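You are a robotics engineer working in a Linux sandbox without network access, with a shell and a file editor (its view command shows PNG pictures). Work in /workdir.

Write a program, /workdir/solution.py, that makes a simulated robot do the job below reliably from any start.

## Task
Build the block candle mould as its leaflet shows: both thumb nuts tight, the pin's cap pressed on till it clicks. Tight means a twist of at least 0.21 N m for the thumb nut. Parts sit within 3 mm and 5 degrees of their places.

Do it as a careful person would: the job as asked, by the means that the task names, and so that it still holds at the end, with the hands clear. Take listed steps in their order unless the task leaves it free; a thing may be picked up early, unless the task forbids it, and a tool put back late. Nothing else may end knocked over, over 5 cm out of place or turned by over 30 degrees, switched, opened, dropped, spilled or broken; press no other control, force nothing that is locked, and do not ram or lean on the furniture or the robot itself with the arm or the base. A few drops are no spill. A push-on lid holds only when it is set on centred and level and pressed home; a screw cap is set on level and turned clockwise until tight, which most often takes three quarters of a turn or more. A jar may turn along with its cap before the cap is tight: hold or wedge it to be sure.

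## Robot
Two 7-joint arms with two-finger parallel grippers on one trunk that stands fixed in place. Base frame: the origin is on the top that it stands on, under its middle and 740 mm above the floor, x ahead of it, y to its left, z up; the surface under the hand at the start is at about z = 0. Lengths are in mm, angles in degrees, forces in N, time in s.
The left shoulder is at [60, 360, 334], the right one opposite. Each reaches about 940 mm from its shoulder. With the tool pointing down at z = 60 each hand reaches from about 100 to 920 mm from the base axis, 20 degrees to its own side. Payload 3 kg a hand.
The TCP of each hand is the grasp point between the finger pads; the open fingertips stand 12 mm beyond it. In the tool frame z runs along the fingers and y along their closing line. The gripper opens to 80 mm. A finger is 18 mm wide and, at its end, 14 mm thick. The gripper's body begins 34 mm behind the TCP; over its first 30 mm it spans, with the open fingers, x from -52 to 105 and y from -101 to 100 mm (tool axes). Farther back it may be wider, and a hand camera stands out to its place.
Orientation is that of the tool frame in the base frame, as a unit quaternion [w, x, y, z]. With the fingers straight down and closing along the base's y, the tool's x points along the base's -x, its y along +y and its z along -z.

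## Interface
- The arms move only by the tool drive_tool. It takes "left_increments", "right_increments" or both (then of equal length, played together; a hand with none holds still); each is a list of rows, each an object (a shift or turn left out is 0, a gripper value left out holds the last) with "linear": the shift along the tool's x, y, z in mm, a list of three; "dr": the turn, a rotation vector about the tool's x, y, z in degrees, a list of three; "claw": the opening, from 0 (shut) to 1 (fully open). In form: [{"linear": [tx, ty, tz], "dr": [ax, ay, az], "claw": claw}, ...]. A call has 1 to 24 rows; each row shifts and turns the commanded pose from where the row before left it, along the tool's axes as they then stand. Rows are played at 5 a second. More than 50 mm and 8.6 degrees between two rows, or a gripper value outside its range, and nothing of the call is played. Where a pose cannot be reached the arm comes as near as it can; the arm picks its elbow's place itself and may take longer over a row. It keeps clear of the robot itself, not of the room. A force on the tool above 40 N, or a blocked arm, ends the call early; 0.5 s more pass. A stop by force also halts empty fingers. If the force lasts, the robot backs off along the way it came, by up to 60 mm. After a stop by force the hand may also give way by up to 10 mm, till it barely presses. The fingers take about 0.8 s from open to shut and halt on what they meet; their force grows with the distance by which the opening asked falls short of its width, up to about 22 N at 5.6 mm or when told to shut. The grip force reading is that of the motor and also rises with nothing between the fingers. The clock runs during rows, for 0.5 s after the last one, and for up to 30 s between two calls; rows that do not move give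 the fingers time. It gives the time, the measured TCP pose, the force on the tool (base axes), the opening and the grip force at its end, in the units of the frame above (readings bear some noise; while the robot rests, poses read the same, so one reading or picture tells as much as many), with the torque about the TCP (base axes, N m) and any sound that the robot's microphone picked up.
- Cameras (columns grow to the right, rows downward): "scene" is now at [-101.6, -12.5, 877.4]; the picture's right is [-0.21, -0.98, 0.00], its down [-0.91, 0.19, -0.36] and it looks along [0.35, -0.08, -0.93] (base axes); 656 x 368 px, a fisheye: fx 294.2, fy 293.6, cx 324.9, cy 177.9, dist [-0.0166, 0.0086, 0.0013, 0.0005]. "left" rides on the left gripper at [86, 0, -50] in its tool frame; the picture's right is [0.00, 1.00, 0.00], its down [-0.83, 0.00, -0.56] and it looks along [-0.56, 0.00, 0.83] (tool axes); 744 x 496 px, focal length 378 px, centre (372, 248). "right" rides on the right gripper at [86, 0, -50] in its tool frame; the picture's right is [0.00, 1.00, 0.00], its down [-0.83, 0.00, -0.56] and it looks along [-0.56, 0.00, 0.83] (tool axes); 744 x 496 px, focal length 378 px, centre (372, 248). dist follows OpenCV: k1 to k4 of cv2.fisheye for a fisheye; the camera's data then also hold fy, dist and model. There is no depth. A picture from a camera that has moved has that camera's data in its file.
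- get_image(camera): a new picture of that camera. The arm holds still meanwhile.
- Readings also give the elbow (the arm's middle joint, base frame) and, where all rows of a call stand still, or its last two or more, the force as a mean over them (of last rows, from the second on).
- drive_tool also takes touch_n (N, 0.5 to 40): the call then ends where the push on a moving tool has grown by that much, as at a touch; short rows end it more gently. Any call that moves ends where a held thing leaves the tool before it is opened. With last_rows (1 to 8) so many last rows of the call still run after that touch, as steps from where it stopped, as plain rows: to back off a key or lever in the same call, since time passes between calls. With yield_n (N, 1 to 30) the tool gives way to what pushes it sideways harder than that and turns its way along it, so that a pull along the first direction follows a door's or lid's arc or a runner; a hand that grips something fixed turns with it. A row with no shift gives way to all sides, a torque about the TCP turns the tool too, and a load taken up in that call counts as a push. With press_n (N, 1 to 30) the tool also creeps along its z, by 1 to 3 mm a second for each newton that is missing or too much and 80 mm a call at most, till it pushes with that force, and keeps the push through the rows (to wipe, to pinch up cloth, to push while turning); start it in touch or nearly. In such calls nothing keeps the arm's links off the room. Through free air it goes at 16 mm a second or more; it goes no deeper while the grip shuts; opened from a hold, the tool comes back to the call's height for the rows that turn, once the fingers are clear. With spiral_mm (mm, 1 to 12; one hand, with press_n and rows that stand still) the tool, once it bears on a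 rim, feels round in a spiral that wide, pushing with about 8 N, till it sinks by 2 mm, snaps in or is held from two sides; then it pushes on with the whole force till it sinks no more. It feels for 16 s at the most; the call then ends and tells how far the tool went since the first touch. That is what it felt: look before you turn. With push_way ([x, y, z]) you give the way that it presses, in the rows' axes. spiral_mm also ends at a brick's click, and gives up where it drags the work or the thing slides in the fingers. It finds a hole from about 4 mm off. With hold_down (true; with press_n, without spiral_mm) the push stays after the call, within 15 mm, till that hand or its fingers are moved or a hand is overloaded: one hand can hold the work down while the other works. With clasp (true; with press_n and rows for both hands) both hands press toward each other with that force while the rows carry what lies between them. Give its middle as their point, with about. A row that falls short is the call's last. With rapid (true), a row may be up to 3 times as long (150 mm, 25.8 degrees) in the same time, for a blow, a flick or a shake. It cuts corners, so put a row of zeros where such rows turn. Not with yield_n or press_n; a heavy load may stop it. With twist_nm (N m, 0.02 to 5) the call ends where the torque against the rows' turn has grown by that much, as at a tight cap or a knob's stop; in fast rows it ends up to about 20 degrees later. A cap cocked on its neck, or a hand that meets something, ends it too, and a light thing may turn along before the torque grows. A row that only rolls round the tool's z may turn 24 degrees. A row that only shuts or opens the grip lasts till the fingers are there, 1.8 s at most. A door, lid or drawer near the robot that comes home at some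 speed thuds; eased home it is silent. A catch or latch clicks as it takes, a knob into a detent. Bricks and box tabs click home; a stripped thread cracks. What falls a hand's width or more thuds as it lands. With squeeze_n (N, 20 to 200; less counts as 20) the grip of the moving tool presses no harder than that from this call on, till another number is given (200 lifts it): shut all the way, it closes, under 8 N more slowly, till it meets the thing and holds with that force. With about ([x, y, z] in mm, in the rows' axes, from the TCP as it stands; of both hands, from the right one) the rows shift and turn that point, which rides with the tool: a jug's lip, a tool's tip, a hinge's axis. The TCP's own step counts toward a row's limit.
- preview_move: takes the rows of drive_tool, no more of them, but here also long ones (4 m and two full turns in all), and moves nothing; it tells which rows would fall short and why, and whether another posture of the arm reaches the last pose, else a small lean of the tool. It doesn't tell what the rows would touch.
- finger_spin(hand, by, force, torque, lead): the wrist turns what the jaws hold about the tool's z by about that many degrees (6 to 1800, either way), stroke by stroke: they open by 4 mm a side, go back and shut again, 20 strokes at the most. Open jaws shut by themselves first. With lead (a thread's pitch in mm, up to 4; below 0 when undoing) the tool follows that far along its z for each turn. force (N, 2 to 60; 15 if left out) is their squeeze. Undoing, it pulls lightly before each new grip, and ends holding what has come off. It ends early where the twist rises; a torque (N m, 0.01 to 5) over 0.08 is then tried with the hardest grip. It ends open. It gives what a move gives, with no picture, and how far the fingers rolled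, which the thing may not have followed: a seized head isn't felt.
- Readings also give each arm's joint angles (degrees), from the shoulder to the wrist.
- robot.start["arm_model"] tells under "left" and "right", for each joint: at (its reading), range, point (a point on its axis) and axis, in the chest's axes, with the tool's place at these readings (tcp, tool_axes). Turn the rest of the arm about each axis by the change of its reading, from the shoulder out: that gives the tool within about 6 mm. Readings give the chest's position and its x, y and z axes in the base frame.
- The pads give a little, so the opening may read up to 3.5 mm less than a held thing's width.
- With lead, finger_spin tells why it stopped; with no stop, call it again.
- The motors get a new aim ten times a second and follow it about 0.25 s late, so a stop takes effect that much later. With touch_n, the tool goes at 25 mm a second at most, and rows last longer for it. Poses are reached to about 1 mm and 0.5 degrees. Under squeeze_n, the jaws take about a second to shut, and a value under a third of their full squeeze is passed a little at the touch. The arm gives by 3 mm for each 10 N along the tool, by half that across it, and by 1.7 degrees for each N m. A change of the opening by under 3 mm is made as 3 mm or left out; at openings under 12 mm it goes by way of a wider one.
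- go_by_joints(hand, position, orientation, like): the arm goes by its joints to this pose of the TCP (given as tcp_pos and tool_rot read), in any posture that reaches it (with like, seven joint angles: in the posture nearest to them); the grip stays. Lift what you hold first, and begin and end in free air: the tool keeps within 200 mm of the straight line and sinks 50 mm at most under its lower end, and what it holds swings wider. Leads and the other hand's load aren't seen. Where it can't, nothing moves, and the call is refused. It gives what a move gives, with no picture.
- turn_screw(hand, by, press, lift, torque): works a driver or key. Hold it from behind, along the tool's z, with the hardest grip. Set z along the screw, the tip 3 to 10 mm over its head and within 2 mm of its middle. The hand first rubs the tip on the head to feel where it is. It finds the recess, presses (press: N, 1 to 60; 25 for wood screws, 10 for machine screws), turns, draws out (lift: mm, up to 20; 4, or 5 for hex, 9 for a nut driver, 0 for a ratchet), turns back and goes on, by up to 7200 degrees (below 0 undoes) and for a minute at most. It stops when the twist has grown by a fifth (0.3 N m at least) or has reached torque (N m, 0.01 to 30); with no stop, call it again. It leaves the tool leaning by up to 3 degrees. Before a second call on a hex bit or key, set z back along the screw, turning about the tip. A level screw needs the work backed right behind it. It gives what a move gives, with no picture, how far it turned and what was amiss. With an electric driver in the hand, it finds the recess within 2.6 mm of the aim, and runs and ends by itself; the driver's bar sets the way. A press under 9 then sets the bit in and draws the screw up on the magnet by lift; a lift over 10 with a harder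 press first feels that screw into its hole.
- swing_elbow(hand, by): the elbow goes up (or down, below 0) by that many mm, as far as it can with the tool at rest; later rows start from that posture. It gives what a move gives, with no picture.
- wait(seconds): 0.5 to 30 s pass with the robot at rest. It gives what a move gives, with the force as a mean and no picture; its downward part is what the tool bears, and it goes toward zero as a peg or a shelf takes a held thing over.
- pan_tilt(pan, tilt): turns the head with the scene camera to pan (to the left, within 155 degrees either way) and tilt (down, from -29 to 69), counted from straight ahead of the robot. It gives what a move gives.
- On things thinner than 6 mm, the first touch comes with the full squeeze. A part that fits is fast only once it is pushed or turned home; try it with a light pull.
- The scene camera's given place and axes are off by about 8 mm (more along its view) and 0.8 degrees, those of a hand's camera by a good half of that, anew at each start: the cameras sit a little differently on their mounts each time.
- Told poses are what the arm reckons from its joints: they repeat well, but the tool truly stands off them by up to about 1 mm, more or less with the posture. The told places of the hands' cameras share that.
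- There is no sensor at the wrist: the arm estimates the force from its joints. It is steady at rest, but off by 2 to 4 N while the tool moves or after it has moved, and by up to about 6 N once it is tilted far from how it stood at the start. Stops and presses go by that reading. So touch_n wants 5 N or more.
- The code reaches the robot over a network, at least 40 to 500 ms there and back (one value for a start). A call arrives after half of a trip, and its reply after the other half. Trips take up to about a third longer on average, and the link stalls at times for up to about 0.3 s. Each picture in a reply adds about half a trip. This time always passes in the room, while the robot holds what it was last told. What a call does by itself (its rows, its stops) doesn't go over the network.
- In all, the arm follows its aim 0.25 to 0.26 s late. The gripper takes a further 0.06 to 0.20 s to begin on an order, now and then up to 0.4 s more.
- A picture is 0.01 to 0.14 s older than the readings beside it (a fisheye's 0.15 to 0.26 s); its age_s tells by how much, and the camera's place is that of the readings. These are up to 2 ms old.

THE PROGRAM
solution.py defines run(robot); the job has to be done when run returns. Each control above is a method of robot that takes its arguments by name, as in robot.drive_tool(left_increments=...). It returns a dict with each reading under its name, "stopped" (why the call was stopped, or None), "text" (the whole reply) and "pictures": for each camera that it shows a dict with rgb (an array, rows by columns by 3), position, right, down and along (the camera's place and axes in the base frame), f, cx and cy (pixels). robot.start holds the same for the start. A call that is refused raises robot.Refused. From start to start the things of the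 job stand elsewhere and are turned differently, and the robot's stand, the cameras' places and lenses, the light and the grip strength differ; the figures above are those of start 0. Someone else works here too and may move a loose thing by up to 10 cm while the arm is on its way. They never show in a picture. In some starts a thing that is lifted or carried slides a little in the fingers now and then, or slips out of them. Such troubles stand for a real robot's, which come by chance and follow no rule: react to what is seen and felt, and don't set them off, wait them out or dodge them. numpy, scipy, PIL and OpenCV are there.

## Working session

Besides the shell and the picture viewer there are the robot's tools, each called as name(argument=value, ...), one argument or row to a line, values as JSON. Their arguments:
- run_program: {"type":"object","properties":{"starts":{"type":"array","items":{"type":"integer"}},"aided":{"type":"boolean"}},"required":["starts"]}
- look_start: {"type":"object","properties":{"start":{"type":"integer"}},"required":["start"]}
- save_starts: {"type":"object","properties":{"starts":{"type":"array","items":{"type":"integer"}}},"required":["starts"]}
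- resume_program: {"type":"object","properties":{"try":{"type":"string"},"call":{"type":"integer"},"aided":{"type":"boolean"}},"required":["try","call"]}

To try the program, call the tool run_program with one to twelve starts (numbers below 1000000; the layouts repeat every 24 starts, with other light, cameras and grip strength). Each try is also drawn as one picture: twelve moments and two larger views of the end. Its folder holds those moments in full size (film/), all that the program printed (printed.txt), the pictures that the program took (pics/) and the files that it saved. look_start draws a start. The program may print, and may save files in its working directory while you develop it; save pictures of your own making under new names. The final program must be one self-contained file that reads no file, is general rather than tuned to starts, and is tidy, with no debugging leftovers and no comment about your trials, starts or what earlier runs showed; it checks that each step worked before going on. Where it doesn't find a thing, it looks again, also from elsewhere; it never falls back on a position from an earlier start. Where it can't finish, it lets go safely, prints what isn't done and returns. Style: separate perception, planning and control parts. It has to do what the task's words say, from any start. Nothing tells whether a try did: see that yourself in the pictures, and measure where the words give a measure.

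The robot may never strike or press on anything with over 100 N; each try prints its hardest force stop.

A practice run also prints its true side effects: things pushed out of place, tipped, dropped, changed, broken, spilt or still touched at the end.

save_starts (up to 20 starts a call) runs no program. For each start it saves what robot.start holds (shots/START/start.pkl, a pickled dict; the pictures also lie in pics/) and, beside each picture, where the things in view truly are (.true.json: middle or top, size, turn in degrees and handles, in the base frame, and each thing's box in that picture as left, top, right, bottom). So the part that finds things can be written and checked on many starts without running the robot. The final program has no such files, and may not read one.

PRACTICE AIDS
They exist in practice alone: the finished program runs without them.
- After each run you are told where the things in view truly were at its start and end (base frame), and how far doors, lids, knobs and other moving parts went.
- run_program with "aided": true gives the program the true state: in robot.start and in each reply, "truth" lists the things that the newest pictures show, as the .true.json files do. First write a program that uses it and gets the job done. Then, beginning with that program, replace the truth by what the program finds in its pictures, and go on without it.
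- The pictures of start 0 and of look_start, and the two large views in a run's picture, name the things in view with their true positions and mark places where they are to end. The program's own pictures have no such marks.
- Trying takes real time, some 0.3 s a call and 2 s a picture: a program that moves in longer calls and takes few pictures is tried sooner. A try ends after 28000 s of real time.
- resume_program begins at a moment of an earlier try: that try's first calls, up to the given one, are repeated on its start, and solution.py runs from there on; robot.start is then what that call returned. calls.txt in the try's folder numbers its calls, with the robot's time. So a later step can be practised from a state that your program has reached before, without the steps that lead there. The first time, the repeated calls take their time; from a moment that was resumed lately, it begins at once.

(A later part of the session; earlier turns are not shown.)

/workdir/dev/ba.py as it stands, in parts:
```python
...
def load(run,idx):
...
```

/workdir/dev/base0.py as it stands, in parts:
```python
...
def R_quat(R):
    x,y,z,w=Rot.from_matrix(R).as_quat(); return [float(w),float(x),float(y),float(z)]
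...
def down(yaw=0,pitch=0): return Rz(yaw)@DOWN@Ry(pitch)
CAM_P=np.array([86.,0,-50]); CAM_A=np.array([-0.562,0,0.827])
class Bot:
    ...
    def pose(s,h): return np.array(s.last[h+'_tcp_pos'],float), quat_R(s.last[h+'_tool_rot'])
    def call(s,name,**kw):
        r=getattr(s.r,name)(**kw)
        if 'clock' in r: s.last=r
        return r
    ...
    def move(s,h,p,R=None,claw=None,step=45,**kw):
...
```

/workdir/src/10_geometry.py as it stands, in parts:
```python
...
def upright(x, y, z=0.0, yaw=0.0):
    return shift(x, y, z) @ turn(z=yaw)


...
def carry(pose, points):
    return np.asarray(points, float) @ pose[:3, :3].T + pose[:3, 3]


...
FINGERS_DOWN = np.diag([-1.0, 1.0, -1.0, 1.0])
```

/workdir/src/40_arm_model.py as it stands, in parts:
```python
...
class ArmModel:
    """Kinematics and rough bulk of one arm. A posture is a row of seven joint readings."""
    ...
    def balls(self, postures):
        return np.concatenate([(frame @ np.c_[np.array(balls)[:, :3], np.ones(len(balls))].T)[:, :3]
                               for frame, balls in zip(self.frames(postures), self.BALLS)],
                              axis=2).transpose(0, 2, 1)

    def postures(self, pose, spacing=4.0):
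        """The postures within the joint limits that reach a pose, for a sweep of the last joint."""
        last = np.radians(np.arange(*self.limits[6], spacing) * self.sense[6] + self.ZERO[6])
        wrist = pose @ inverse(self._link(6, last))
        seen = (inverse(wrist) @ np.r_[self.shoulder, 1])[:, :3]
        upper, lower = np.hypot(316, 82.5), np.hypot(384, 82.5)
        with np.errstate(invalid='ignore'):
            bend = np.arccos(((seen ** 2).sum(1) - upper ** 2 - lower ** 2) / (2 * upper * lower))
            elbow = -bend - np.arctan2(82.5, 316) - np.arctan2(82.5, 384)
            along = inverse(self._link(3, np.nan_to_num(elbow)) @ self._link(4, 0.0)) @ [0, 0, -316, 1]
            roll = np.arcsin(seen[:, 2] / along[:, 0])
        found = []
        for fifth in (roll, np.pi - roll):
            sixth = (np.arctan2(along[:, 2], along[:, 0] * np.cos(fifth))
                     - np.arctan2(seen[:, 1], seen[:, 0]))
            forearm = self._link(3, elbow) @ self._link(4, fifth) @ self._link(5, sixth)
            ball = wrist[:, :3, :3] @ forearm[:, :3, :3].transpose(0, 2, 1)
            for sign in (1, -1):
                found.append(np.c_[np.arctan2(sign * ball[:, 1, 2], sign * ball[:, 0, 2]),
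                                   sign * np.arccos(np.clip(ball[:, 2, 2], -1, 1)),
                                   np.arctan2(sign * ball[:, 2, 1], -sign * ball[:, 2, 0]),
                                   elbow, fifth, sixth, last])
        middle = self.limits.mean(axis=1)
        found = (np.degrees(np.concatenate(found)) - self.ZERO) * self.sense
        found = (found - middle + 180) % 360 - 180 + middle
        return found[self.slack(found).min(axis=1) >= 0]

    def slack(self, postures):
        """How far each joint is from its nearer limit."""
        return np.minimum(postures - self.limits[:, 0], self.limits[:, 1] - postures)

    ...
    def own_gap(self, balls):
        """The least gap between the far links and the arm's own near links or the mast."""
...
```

View /workdir/tmp/m.png

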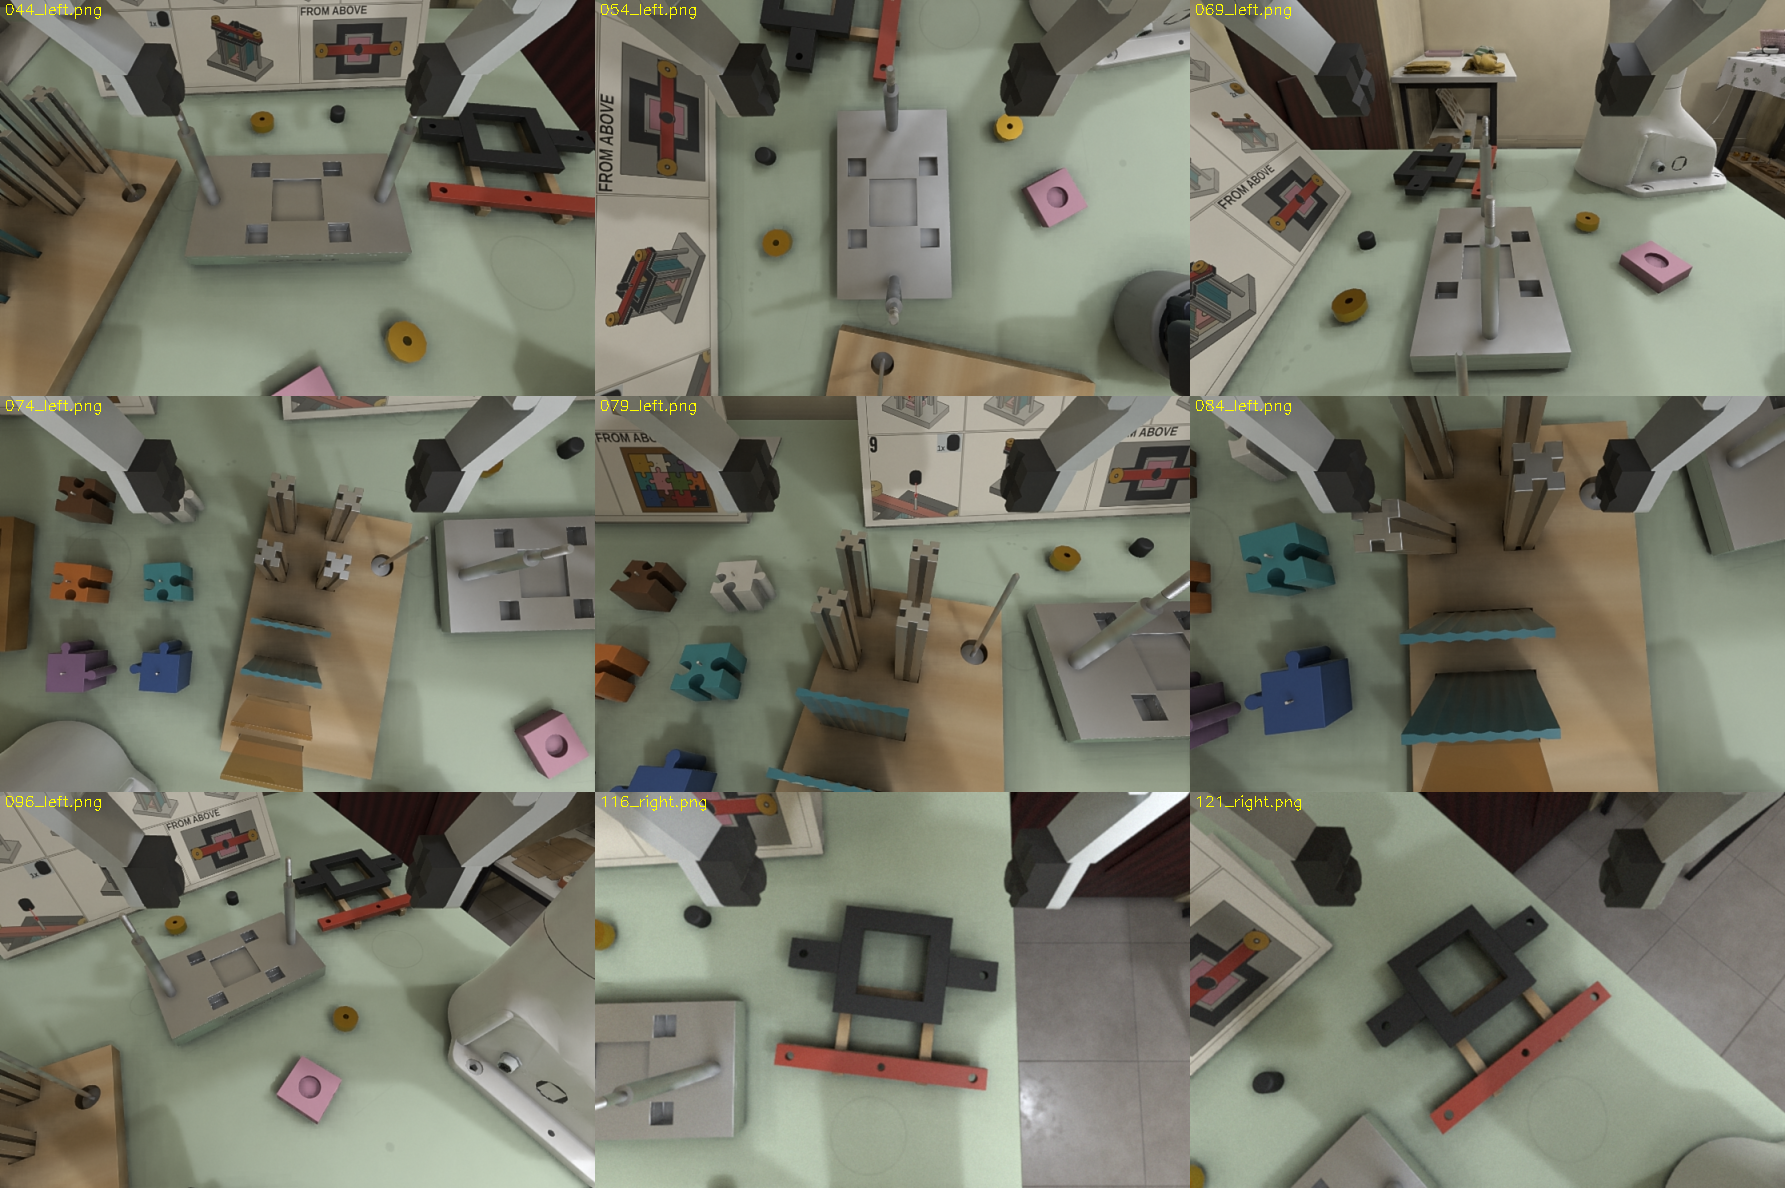

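View /workdir/tmp/m2.png

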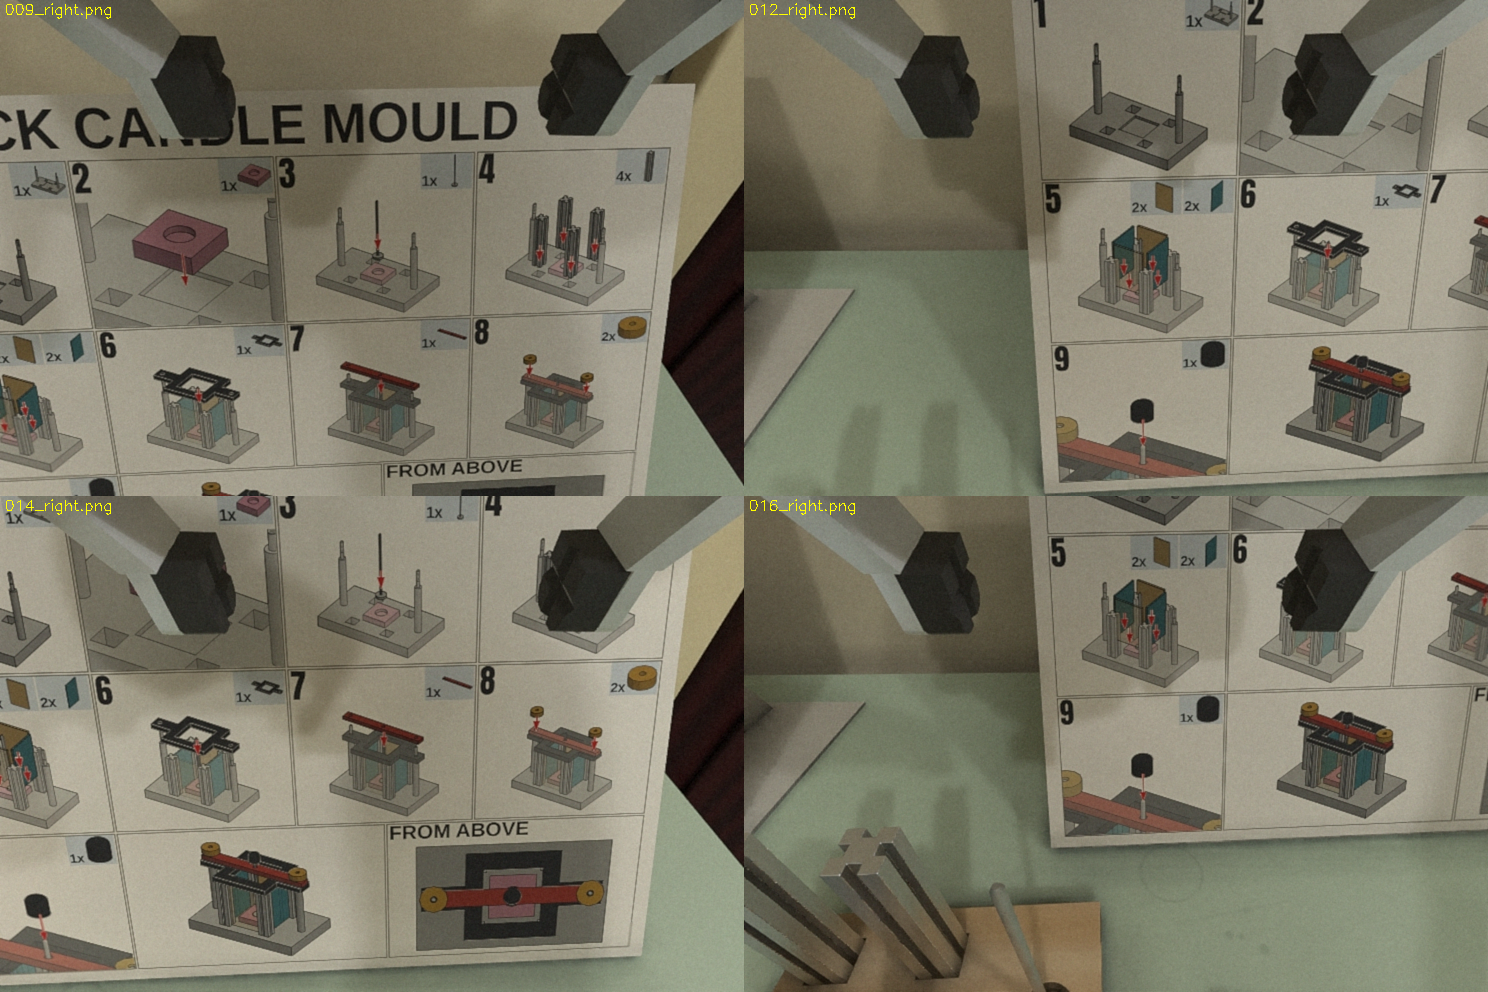

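```bash
cd /workdir; sed -i "s/np.errstate(invalid='ignore')/np.errstate(invalid='ignore', divide='ignore')/" src/40_arm_model.py
cat > dev/p_self.py <<'EOF'
def run(robot):
    b=Bot(robot); log=[]
    M={h:ArmModel(robot.start['arm_model'][h],np.array(robot.start['chest position'])) for h in('left','right')}
    b.move('right',[450,-450,400],down(0))
    b.move('left',[400,300,400],down(0))
    m=M['right']; az=-60; d=np.array([np.cos(np.radians(az)),np.sin(np.radians(az)),0])
    def T(p,R): t=np.eye(4); t[:3,:3]=R; t[:3,3]=p; return t
    for z in (10,130,230):
        for yaw in (0,50,90,-90,130,180):
            for swing in (0,1):
                R=down(az+yaw); p=np.array([60,-360,z])+400*d
                Q=m.postures(T(p,R),2.0); Q=Q[m.slack(Q).min(1)>12]
                if not len(Q): print('none',z,yaw); continue
                rel=np.abs(Q[:,0]-az)
                q=Q[np.abs(rel-(0 if swing==0 else 70)).argmin()]
                try: b.call('go_by_joints',hand='right',position=list(map(float,p)),orientation=R_quat(R),like=list(map(float,q)))
                except robot.Refused as e: print('REF',z,yaw,swing,str(e)[:80]); continue
                q0=b.last['right_joint angles']; p0,R0=b.pose('right')
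                rows=b.rows(p0,R0,p-320*d,R,20)
                pv=robot.preview_move(right_increments=rows)['text']
                r=b.call('drive_tool',right_increments=rows)
                p1,R1=b.pose('right'); q1=r['right_joint angles']
                print(z,yaw,swing,'r',round(float((p1-[60,-360,0])@d)),'z',p1[2],'gap',np.round(m.own_gap(m.balls(q1))),'slack',np.round(m.slack(np.array(q1)).min()),q0,q1,r['stopped'],pv[:160])
                log.append((z,yaw,swing,q0,q1,pv,r['text']))
                b.call('drive_tool',right_increments=b.rows(p1,R1,p,R,45))
    pickle.dump(log,open('self.pkl','wb'))
EOF
cat src/10_geometry.py src/40_arm_model.py dev/base0.py dev/p_self.py > solution.py
```

```text
(no output)
```

run_program(
  starts=[0],
)

```text
start 0: the program ran to its end; ended at 303 s after 146 calls; force stops 8, the hardest at 60 N; side effects: none; picture: runs/008_start0/film.png
truly, at the start (base frame, mm): mould base middle [145.0, -137.0, 69.0], turned -6.0 degrees; mould pad middle [361.0, -83.0, 7.0], turned 97.0 degrees; corner post middle [461.0, 119.0, 55.0], turned -88.0 degrees; corner post middle [462.0, 69.0, 55.0], turned -88.0 degrees; corner post middle [411.0, 117.0, 55.0], turned -88.0 degrees; corner post middle [412.0, 67.0, 55.0], turned -88.0 degrees; fluted mould wall middle [362.0, 90.0, 48.0], turned -88.0 degrees; fluted mould wall middle [324.0, 89.0, 48.0], turned -88.0 degrees; smooth mould wall middle [286.0, 87.0, 48.0], turned -88.0 degrees; smooth mould wall middle [248.0, 86.0, 48.0], turned -88.0 degrees; top frame middle [395.0, -331.0, 17.0], turned -77.0 degrees; centring bar middle [310.0, -351.0, 16.0], turned -77.0 degrees; thumb nut middle [325.0, -185.0, 7.0], turned 170.0 degrees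; light switch rocker middle [785.0, -300.0, 453.0], turned to 7.0 degrees (shut -7.0, open 7.0); white interlocking candle middle [405.0, 198.0, 17.0], turned -85.0 degrees; brown interlocking candle middle [405.0, 290.0, 17.0], turned -96.0 degrees
truly, at the end (base frame, mm): mould base middle [145.0, -137.0, 69.0], turned -6.0 degrees; mould pad middle [361.0, -83.0, 7.0], turned 97.0 degrees; corner post middle [461.0, 119.0, 55.0], turned -88.0 degrees; corner post middle [462.0, 69.0, 55.0], turned -88.0 degrees; corner post middle [411.0, 117.0, 55.0], turned -88.0 degrees; corner post middle [412.0, 67.0, 55.0], turned -88.0 degrees; fluted mould wall middle [362.0, 90.0, 48.0], turned -88.0 degrees; fluted mould wall middle [324.0, 89.0, 48.0], turned -88.0 degrees; smooth mould wall middle [286.0, 87.0, 48.0], turned -88.0 degrees; smooth mould wall middle [248.0, 86.0, 48.0], turned -88.0 degrees; top frame middle [395.0, -331.0, 17.0], turned -77.0 degrees; centring bar middle [310.0, -351.0, 16.0], turned -77.0 degrees; thumb nut middle [325.0, -185.0, 7.0], turned 170.0 degrees; thumb nut middle [226.0, -461.0, 7.0], turned -147.0 degrees; pin cap middle [430.0, -67.0, 8.0], turned 29.0 degrees; brown interlocking candle middle [405.0, 290.0, 17.0], turned -96.0 degrees
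truly, parts that move: light switch rocker turns from -7 (shut) to 7 (open) degrees: 7 at the start, 7 to 7 on the way, 7 at the end
houlder); short by 10.0 mm and 0.0 degrees; no clear 
230 90 0 r 233 z 229.8 gap [2.] slack 0.0 [-57.3, -16.6, -2.7, 153.3, -1.5, 43.2, -89.0] [-5.3, -95.5, -61.6, 173.9, -62.4, 98.2, -40.5] None right hand would fall short: row 10, 11, 12, 13, 14, 15, 16, 17 (row 10: joint 4 at its end (1 is at the shoulder); short by 19.0 mm and 0.0 degrees; no clear p
230 90 1 r 230 z 229.7 gap [17.] slack 0.0 [-126.8, -40.0, 67.7, 150.0, 44.8, 57.4, -123.3] [-115.9, -98.9, 62.4, 173.9, 63.3, 101.6, -140.4] None right hand would fall short: row 10, 11, 12, 13, 14, 15, 16, 17 (row 10: joint 2, 4 at its end (1 is at the shoulder); short by 19.0 mm and 0.0 degrees; no clea
230 -90 0 r 230 z 231.5 gap [16.] slack 0.0 [-57.6, -16.6, -2.5, 153.4, -1.1, 43.1, 90.7] [-115.8, -98.8, 62.2, 173.7, 62.8, 101.7, 39.9] None right hand would fall short: row 10, 11, 12, 13, 14, 15, 16, 17 (row 10: joint 2, 4 at its end (1 is at the shoulder); short by 18.0 mm and 0.0 degrees; no clea
230 -90 1 r 230 z 230.6 gap [17.] slack 0.0 [-127.9, -42.5, 68.6, 150.1, 47.3, 58.8, 54.9] [-115.7, -98.5, 62.0, 173.9, 62.9, 101.3, 39.8] None right hand would fall short: row 9, 10, 11, 12, 13, 14, 15, 16 (row 9: joint 2, 4 at its end (1 is at the shoulder); short by 10.0 mm and 0.0 degrees; no clear 
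230 130 0 r 234 z 229.5 gap [2.] slack 0.0 [-55.0, -16.5, -5.3, 153.3, -2.1, 43.3, -128.6] [-5.6, -95.2, -61.7, 173.9, -62.4, 97.9, -81.0] None right hand would fall short: row 9, 10, 11, 12, 13, 14, 15, 16 (row 9: the arm would meet the robot's body; short by 14.0 mm and 0.0 degrees; no clear posture r
230 130 1 r 229 z 230.8 gap [49.] slack 0.0 [-126.2, -39.9, 67.1, 150.4, 45.1, 56.9, -163.6] [-115.6, -98.7, 61.9, 174.0, 62.9, 101.5, -180.3] None right hand would fall short: row 9, 10, 11, 12, 13, 14, 15, 16 (row 9: joint 2, 4 at its end (1 is at the shoulder); short by 10.0 mm and 0.0 degrees; no clear 
230 180 0 r 233 z 230.1 gap [1.] slack 0.0 [-54.6, -16.7, -5.6, 153.4, -2.3, 43.2, -178.5] [-4.8, -96.6, -61.9, 173.8, -62.8, 99.5, -130.3] None right hand would fall short: row 9, 10, 11, 12, 13, 14, 15, 16 (row 9: the arm would meet the robot's body; short by 12.0 mm and 0.0 degrees; no clear posture r
230 180 1 r 232 z 230.5 gap [2.] slack 0.0 [9.1, -44.7, -69.7, 149.8, -49.2, 60.3, -143.7] [-5.3, -95.8, -61.4, 173.9, -62.2, 98.8, -130.7] None right hand would fall short: row 9, 10, 11, 12, 13, 14, 15, 16 (row 9: the arm would meet the robot's body; short by 12.0 mm and 0.0 degrees; no clear posture r
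```

```bash
cd /workdir; cut -c1-330 runs/008_start0/printed.txt | sed 's/right hand would fall short: row [0-9, ]*//' | cut -c1-260; python3 -c "
import pickle
st=pickle.load(open('shots/0/start.pkl','rb')); print(st['arm_model']['right']['range'], st['arm_model']['left']['range'])"
```

```text
move right [ 450 -450  400] err [ 0.6  0.8 -0.1] [0. 0. 0.] t 2.2 q [-5.2, -28.6, -6.5, 136.9, -3.3, 71.5, -9.9] F [-1.0, -0.3, 1.7] []
move left [400 300 400] err [ 0.3  0.6 -0.4] [-0.23 -0.23  0.  ] t 4.0 q [11.2, -39.2, -1.1, 144.9, -0.6, 74.0, 10.5] F [0.7, -1.4, -0.6] []
10 0 0 r 213 z 10.6 gap [24.] slack -0.0 [-58.5, 22.9, -0.8, 152.5, 2.0, 4.6, -1.4] [-105.8, 36.2, 54.5, 174.1, 61.6, -32.9, -54.1] None (row 11: joint 4, 6 at its end (1 is at the shoulder); short by 20.0 mm and 0.0 degrees; no clear po
10 0 1 r 211 z 10.2 gap [21.] slack 6.0 [4.5, 40.4, -50.0, 144.8, 78.8, 30.4, -54.8] [17.3, 27.7, -45.4, 168.5, 116.1, 20.8, -79.4] None (row 10: the arm would meet the robot's body; short by 4.0 mm and 0.0 degrees; no clear posture reac
10 50 0 r 234 z 11.7 gap [81.] slack 13.0 [-59.3, 22.7, -0.5, 152.5, 0.5, 4.9, -50.4] [-93.7, 20.0, 12.9, 161.3, -123.4, 4.6, 53.8] stopped in row 11 (right hand): the force on the tool passed its limit at 43 N (the readings are from after the stop); the comma
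10 50 1 r 230 z 11.9 gap [70.] slack 7.0 [4.3, 40.2, -49.8, 144.8, 78.7, 30.3, -104.6] [16.1, 28.2, -46.5, 166.7, 113.2, 20.8, -129.8] stopped in row 11 (right hand): the force on the tool passed its limit at 60 N (the readings are from after the stop); the co
10 90 0 r 219 z 11.8 gap [37.] slack 11.0 [-58.8, 22.8, -0.7, 152.6, 2.1, 4.7, -91.7] [-96.0, 19.6, 15.4, 162.6, -130.1, 6.1, 20.3] stopped in row 11 (right hand): the force on the tool passed its limit at 52 N (the readings are from after the stop); the comma
10 90 1 r 216 z 10.0 gap [35.] slack 6.0 [-123.0, 39.3, 48.7, 144.8, -77.2, 29.3, -36.5] [-135.2, 27.4, 44.8, 167.8, -116.5, 20.4, -4.9] stopped in row 12 (right hand): the force on the tool passed its limit at 51 N (the readings are from after the stop); the 
10 -90 0 r 215 z 10.1 gap [35.] slack 0.0 [-57.8, 22.7, -1.3, 152.6, 3.9, 4.8, 87.1] [-105.7, 36.2, 54.5, 173.6, 62.7, -32.8, 34.4] None (row 10: joint 4, 6 at its end (1 is at the shoulder); short by 12.0 mm and 1.0 degrees; no clear po
10 -90 1 r 210 z 12.1 gap [29.] slack 5.0 [4.7, 40.6, -50.0, 144.8, 79.3, 30.4, 34.9] [18.9, 27.8, -46.6, 168.9, 117.7, 20.9, 6.9] stopped in row 12 (right hand): the force on the tool passed its limit at 48 N (the readings are from after the stop); the comman
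10 130 0 r 191 z 11.1 gap [41.] slack 8.0 [-59.8, 22.8, -0.1, 152.5, 0.3, 4.8, -130.4] [-103.1, 19.3, 19.9, 166.0, -136.1, 8.9, -18.4] stopped in row 13 (right hand): the force on the tool passed its limit at 59 N (the readings are from after the stop); the co
10 130 1 r 192 z 10.0 gap [39.] slack -1.0 [3.7, 40.0, -49.5, 144.7, 77.9, 30.2, -184.1] [28.6, 31.9, -50.6, 171.7, 119.3, 26.7, -210.1] None (row 12: the arm would meet the robot's body; short by 12.0 mm and 0.0 degrees; no clear posture reaches
10 180 0 r 197 z 11.0 gap [62.] slack 9.0 [-60.0, 22.8, -0.2, 152.7, -0.5, 4.3, -179.4] [-101.3, 19.5, 18.1, 165.2, -133.2, 7.7, -69.6] stopped in row 13 (right hand): the force on the tool passed its limit at 43 N (the readings are from after the stop); the c
10 180 1 r 199 z 9.5 gap [35.] slack 4.0 [-123.5, 39.5, 48.8, 144.8, -77.2, 29.3, -126.5] [-136.4, 26.7, 44.0, 169.6, -119.8, 20.6, -93.2] stopped in row 12 (right hand): the force on the tool passed its limit at 42 N (the readings are from after the stop); th
130 0 0 r 264 z 129.6 gap [40.] slack 0.0 [-88.9, -1.3, 29.2, 156.4, 1.4, 24.8, -0.9] [-114.6, -61.8, 80.8, 173.8, 77.8, 62.8, -47.8] None (row 7: joint 4 at its end (1 is at the shoulder); short by 4.0 mm and 0.0 degrees; no clea
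130 0 1 r 263 z 130.0 gap [40.] slack 0.0 [-125.6, -2.7, 66.7, 156.3, 5.6, 24.8, -3.8] [-114.9, -65.4, 81.9, 173.8, 79.2, 66.3, -48.0] None (row 8: joint 4 at its end (1 is at the shoulder); short by 13.0 mm and 0.0 degrees; no cl
130 50 0 r 264 z 129.0 gap [40.] slack 0.0 [-88.0, -1.2, 28.3, 156.4, 1.0, 24.7, -50.8] [-114.3, -61.3, 80.7, 173.8, 77.7, 62.5, -97.6] None (row 7: joint 4 at its end (1 is at the shoulder); short by 4.0 mm and 0.0 degrees; no clea
130 50 1 r 279 z 129.0 gap [8.] slack 0.0 [6.5, -2.7, -67.8, 156.3, -5.6, 24.9, -46.0] [-14.0, -33.3, -64.2, 173.7, -56.4, 36.4, -13.8] None (row 7: the arm would meet the robot's body; short by 19.0 mm and 0.0 degrees; no clear pos
130 90 0 r 259 z 130.0 gap [40.] slack 0.0 [-74.7, -1.2, 14.8, 156.6, 0.8, 24.4, -90.7] [-116.1, -93.0, 90.0, 173.7, 90.0, 93.0, -139.6] None (row 8: joint 4 at its end (1 is at the shoulder); short by 19.0 mm and 0.0 degrees; no clear 
130 90 1 r 279 z 129.6 gap [10.] slack 0.0 [6.4, -2.6, -67.6, 156.3, -5.5, 24.8, -86.4] [-13.9, -33.1, -63.9, 173.6, -55.7, 36.3, -53.9] None (row 7: the arm would meet the robot's body; short by 19.0 mm and 0.0 degrees; no clear pos
130 -90 0 r 262 z 128.9 gap [40.] slack 0.0 [-73.5, -1.1, 13.7, 156.2, 0.5, 25.0, 89.8] [-114.6, -64.3, 81.8, 173.9, 79.3, 65.2, 41.8] None (row 8: joint 4 at its end (1 is at the shoulder); short by 13.0 mm and 0.0 degrees; no cl
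130 -90 1 r 263 z 129.9 gap [41.] slack 0.0 [-127.5, -2.3, 68.6, 156.2, 5.1, 24.8, 86.5] [-114.9, -63.3, 81.2, 173.6, 78.2, 64.5, 42.1] None (row 8: joint 4 at its end (1 is at the shoulder); short by 14.0 mm and 0.0 degrees; no cl
130 130 0 r 259 z 129.9 gap [39.] slack 0.0 [-90.4, -1.2, 30.8, 156.3, 1.5, 24.8, -130.9] [-116.2, -91.8, 89.7, 173.8, 89.8, 92.0, -180.0] None (row 8: joint 4 at its end (1 is at the shoulder); short by 19.0 mm and 0.0 degrees; no clear 
130 130 1 r 262 z 130.1 gap [40.] slack 0.0 [6.9, -2.6, -68.0, 156.3, -5.7, 24.7, -125.7] [-114.8, -66.2, 82.1, 173.8, 79.6, 67.2, -178.2] None (row 8: joint 4 at its end (1 is at the shoulder); short by 13.0 mm and 0.0 degrees; no cl
130 180 0 r 286 z 130.8 gap [57.] slack -0.0 [-87.2, -1.1, 27.5, 156.4, 1.3, 24.4, -181.0] [-98.7, -26.2, 52.7, 173.8, 44.3, 30.6, -209.1] None (row 7: joint 4, 7 at its end (1 is at the shoulder); short by 17.0 mm and 0.0 degrees;
130 180 1 r 287 z 129.5 gap [57.] slack 0.0 [-127.2, -2.6, 68.3, 156.2, 5.4, 24.9, -183.9] [-98.6, -25.7, 53.0, 173.9, 44.4, 29.6, -208.8] None (row 7: joint 4, 7 at its end (1 is at the shoulder); short by 19.0 mm and 0.0 degrees;
230 0 0 r 230 z 230.9 gap [16.] slack 0.0 [-62.0, -16.5, 2.2, 153.4, 0.5, 43.1, -0.2] [-116.0, -98.5, 62.0, 173.8, 63.0, 101.7, -50.5] None (row 10: joint 2, 4 at its end (1 is at the shoulder); short by 19.0 mm and 0.0 degrees; no clea
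230 0 1 r 236 z 229.9 gap [6.] slack 0.0 [9.0, -43.3, -69.6, 149.6, -47.9, 59.5, 35.5] [-7.0, -91.4, -60.4, 173.8, -60.9, 94.4, 47.7] None (row 9: the arm would meet the robot's body; short by 6.0 mm and 0.0 degrees; no clear postur
230 50 0 r 232 z 229.6 gap [1.] slack 0.0 [-56.3, -16.5, -3.8, 153.3, -1.7, 43.3, -48.4] [-5.4, -96.3, -61.9, 173.9, -62.7, 99.1, -1.0] None (row 10: joint 4 at its end (1 is at the shoulder); short by 19.0 mm and 0.0 degrees; no clear p
230 50 1 r 229 z 230.7 gap [29.] slack 0.0 [-127.0, -40.7, 67.9, 150.1, 45.4, 57.6, -83.9] [-115.7, -98.9, 62.1, 173.9, 63.1, 101.8, -99.9] None (row 9: joint 2, 4 at its end (1 is at the shoulder); short by 10.0 mm and 0.0 degrees; no clear 
230 90 0 r 233 z 229.8 gap [2.] slack 0.0 [-57.3, -16.6, -2.7, 153.3, -1.5, 43.2, -89.0] [-5.3, -95.5, -61.6, 173.9, -62.4, 98.2, -40.5] None (row 10: joint 4 at its end (1 is at the shoulder); short by 19.0 mm and 0.0 degrees; no clear p
230 90 1 r 230 z 229.7 gap [17.] slack 0.0 [-126.8, -40.0, 67.7, 150.0, 44.8, 57.4, -123.3] [-115.9, -98.9, 62.4, 173.9, 63.3, 101.6, -140.4] None (row 10: joint 2, 4 at its end (1 is at the shoulder); short by 19.0 mm and 0.0 degrees; no clea
230 -90 0 r 230 z 231.5 gap [16.] slack 0.0 [-57.6, -16.6, -2.5, 153.4, -1.1, 43.1, 90.7] [-115.8, -98.8, 62.2, 173.7, 62.8, 101.7, 39.9] None (row 10: joint 2, 4 at its end (1 is at the shoulder); short by 18.0 mm and 0.0 degrees; no clea
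230 -90 1 r 230 z 230.6 gap [17.] slack 0.0 [-127.9, -42.5, 68.6, 150.1, 47.3, 58.8, 54.9] [-115.7, -98.5, 62.0, 173.9, 62.9, 101.3, 39.8] None (row 9: joint 2, 4 at its end (1 is at the shoulder); short by 10.0 mm and 0.0 degrees; no clear 
230 130 0 r 234 z 229.5 gap [2.] slack 0.0 [-55.0, -16.5, -5.3, 153.3, -2.1, 43.3, -128.6] [-5.6, -95.2, -61.7, 173.9, -62.4, 97.9, -81.0] None (row 9: the arm would meet the robot's body; short by 14.0 mm and 0.0 degrees; no clear posture r
230 130 1 r 229 z 230.8 gap [49.] slack 0.0 [-126.2, -39.9, 67.1, 150.4, 45.1, 56.9, -163.6] [-115.6, -98.7, 61.9, 174.0, 62.9, 101.5, -180.3] None (row 9: joint 2, 4 at its end (1 is at the shoulder); short by 10.0 mm and 0.0 degrees; no clear 
230 180 0 r 233 z 230.1 gap [1.] slack 0.0 [-54.6, -16.7, -5.6, 153.4, -2.3, 43.2, -178.5] [-4.8, -96.6, -61.9, 173.8, -62.8, 99.5, -130.3] None (row 9: the arm would meet the robot's body; short by 12.0 mm and 0.0 degrees; no clear posture r
230 180 1 r 232 z 230.5 gap [2.] slack 0.0 [9.1, -44.7, -69.7, 149.8, -49.2, 60.3, -143.7] [-5.3, -95.8, -61.4, 173.9, -62.2, 98.8, -130.7] None (row 9: the arm would meet the robot's body; short by 12.0 mm and 0.0 degrees; no clear posture r
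[[-164.0, 164.0], [-99.0, 99.0], [-164.0, 164.0], [6.0, 174.0], [-164.0, 164.0], [-33.0, 179.0], [-209.0, 119.0]] [[-164.0, 164.0], [-99.0, 99.0], [-164.0, 164.0], [6.0, 174.0], [-164.0, 164.0], [-33.0, 179.0], [-209.0, 119.0]]
```

```bash
cd /workdir; cat > dev/lay.py <<'EOF'
import pickle,json,glob,numpy as np
def layout(s):
    out={}
    for f in glob.glob(f'/workdir/shots/{s}/pics/*.true.json'):
        for t in json.load(open(f))['things']:
            if 'yaw' in t:
                L=out.setdefault(t['name'],[]); e=(*t['centre'],t['yaw'])
                if e not in L: L.append(e)
    return out
EOF
cat > dev/t_reach.py <<'EOF'
exec(open('src/10_geometry.py').read()); exec(open('src/40_arm_model.py').read()); exec(open('dev/lay.py').read())
for s in range(24):
    st=pickle.load(open(f'shots/{s}/start.pkl','rb')); L=layout(s)
    M={h:ArmModel(st['arm_model'][h],np.array(st['chest position'])) for h in('left','right')}
    b=L['mould base'][0]; B=upright(b[0],b[1],0,b[3])
    def ok(h,p,yaws,zs):
        best=-9
        for yw in yaws:
            v=99
            for z in zs:
                Q=M[h].postures(upright(p[0],p[1],z,yw)@FINGERS_DOWN,2.0)
                if len(Q): Q=Q[M[h].own_gap(M[h].balls(Q))>25]
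                v=min(v,M[h].slack(Q).min(1).max() if len(Q) else -9)
            best=max(best,v)
        return best
    row=f'{s:2d} base {b[0]:.0f},{b[1]:.0f},{b[3]:.0f} dR {np.hypot(b[0]-60,b[1]+360):.0f} dL {np.hypot(b[0]-60,b[1]-360):.0f} |'
    for name,pts,zs in(('stud',[(78,0),(-78,0)],(130,170)),('post',[(36,36),(-36,36),(-36,-36),(36,-36)],(100,190)),('mid',[(0,0)],(130,200))):
        row+=' '+name
        for p in pts:
            P=carry(B,[*p,0]); row+=' '+'/'.join(f'{ok(h,P,b[3]+np.arange(4)*90,zs):.0f}' for h in('left','right'))
    for name in('mould pad','thumb nut','pin cap'):
        for e in L.get(name,[]):
            r=[ok(h,e,np.arange(8)*45,(12,80)) for h in('left','right')]
            if r[1]<5: row+=f' || {name} {e[0]:.0f},{e[1]:.0f} {r[0]:.0f}/{r[1]:.0f}'
    print(row)
EOF
python3 dev/t_reach.py
```

```text
 0 base 145,-137,-6 dR 239 dL 504 | stud 47/3 40/-9 post 39/6 35/3 48/-9 51/-9 mid 43/-9
 1 base 382,-413,-43 dR 326 dL 837 | stud -9/24 45/2 post -9/21 35/11 -9/5 -9/15 mid -9/12
 2 base 385,-112,91 dR 409 dL 573 | stud 44/35 67/19 post 47/26 57/18 64/29 54/35 mid 55/26
 3 base 359,-105,82 dR 393 dL 553 | stud 41/34 62/14 post 43/25 53/15 61/24 51/33 mid 51/23 || mould pad 137,-207 55/-9
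 4 base 322,-411,-100 dR 267 dL 814 | stud -9/4 50/4 post -9/9 29/9 43/-9 -9/-9 mid -9/4
 5 base 320,-207,-90 dR 302 dL 624 | stud 60/3 52/16 post 61/11 61/17 56/7 65/1 mid 64/7
 6 base 367,-115,-3 dR 393 dL 566 | stud 63/34 46/14 post 53/33 45/24 56/15 63/25 mid 54/24
 7 base 260,-130,27 dR 305 dL 529 | stud 47/21 49/-9 post 41/17 42/7 54/2 53/13 mid 47/8 || mould pad 181,-280 53/-9 || thumb nut 236,-363 38/5
 8 base 279,-117,-89 dR 327 dL 525 | stud 59/4 34/22 post 55/13 44/21 39/14 50/5 mid 47/12
 9 base 401,-111,-107 dR 422 dL 581 | stud 66/18 49/40 post 65/28 58/38 48/31 56/20 mid 56/29 || thumb nut 116,-229 59/-9
10 base 364,-397,-143 dR 306 dL 816 | stud -9/1 33/19 post -9/10 -9/18 41/10 34/1 mid -9/8 || mould pad 178,-341 44/-9
11 base 319,-158,-88 dR 328 dL 579 | stud 67/6 44/21 post 65/15 54/21 48/12 60/5 mid 56/12 || thumb nut 207,-295 51/-9
12 base 387,-308,99 dR 331 dL 744 | stud 64/14 -9/14 post 56/7 42/7 35/20 52/20 mid 51/13 || mould pad 181,-353 42/-9
13 base 191,-74,15 dR 315 dL 453 | stud 35/20 35/3 post 28/19 28/12 41/3 41/10 mid 34/10
14 base 304,-81,-91 dR 371 dL 504 | stud 55/10 31/30 post 52/20 41/29 35/21 46/11 mid 43/20 || thumb nut 47,-212 55/-9
15 base 326,-393,-131 dR 268 dL 799 | stud -9/-9 46/10 post -9/6 -9/11 47/2 36/-9 mid 34/4
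16 base 309,-168,-83 dR 314 dL 584 | stud 66/4 44/18 post 65/13 53/19 49/9 61/3 mid 57/10 || thumb nut 137,-204 55/3
17 base 295,-106,-95 dR 346 dL 522 | stud 58/5 35/26 post 55/16 45/25 38/18 49/7 mid 46/15
18 base 255,-106,61 dR 320 dL 505 | stud 35/24 52/-9 post 35/17 43/6 52/8 45/19 mid 43/11 || thumb nut 169,-251 57/-9 || thumb nut 209,-375 37/-9
19 base 349,-123,-29 dR 374 dL 563 | stud 66/26 42/16 post 56/29 45/25 51/13 62/18 mid 53/20 || thumb nut 185,-240 58/2
20 base 308,-413,-169 dR 254 dL 812 | stud -9/0 -9/12 post -9/-9 -9/8 38/5 41/-9 mid -9/1
21 base 349,-392,-180 dR 291 dL 806 | stud 41/-9 -9/19 post -9/2 -9/14 36/12 44/1 mid -9/6
22 base 178,-53,126 dR 329 dL 430 | stud 17/21 43/6 post 27/12 38/5 34/15 22/22 mid 30/13 || thumb nut 217,-362 39/-9
23 base 329,-36,-90 dR 421 dL 479 | stud 50/18 27/39 post 47/28 37/37 30/30 41/20 mid 38/28
```

```bash
cd /workdir
cat > dev/p_over.py <<'EOF'
def run(robot):
    b=Bot(robot); T=[]
    for h in('left','right'):
        p,R=b.pose(h); b.move(h,[p[0]-60,p[1],400],R)
    def look(h,cam,yaw,pitch,name):
        R=down(yaw,pitch); p=np.array(cam,float)-R@CAM_P
        try: b.call('go_by_joints',hand=h,position=list(map(float,p)),orientation=R_quat(R),like=[0,-20,0,120,0,60,0])
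        except robot.Refused as e: print('REF',name,e); return
        r=b.call('get_image',camera=h); T.extend(r['truth'])
        pickle.dump((r,b.last),open(f'{name}.pkl','wb'))
    look('left',[300,380,600],0,20,'park')
    look('right',[350,-480,600],0,34,'o1')
    look('right',[350,-100,600],0,34,'o2')
    base=[t for t in T if t['name']=='mould base'][0]['centre']
    look('right',[340,base[1]+60,350],0,-20,'leaf')
    look('right',[250,-600,600],-45,20,'parkr')
    look('left',[330,0,550],0,34,'o3')
EOF
cat dev/base0.py dev/p_over.py > solution.py
```

```text
(no output)
```

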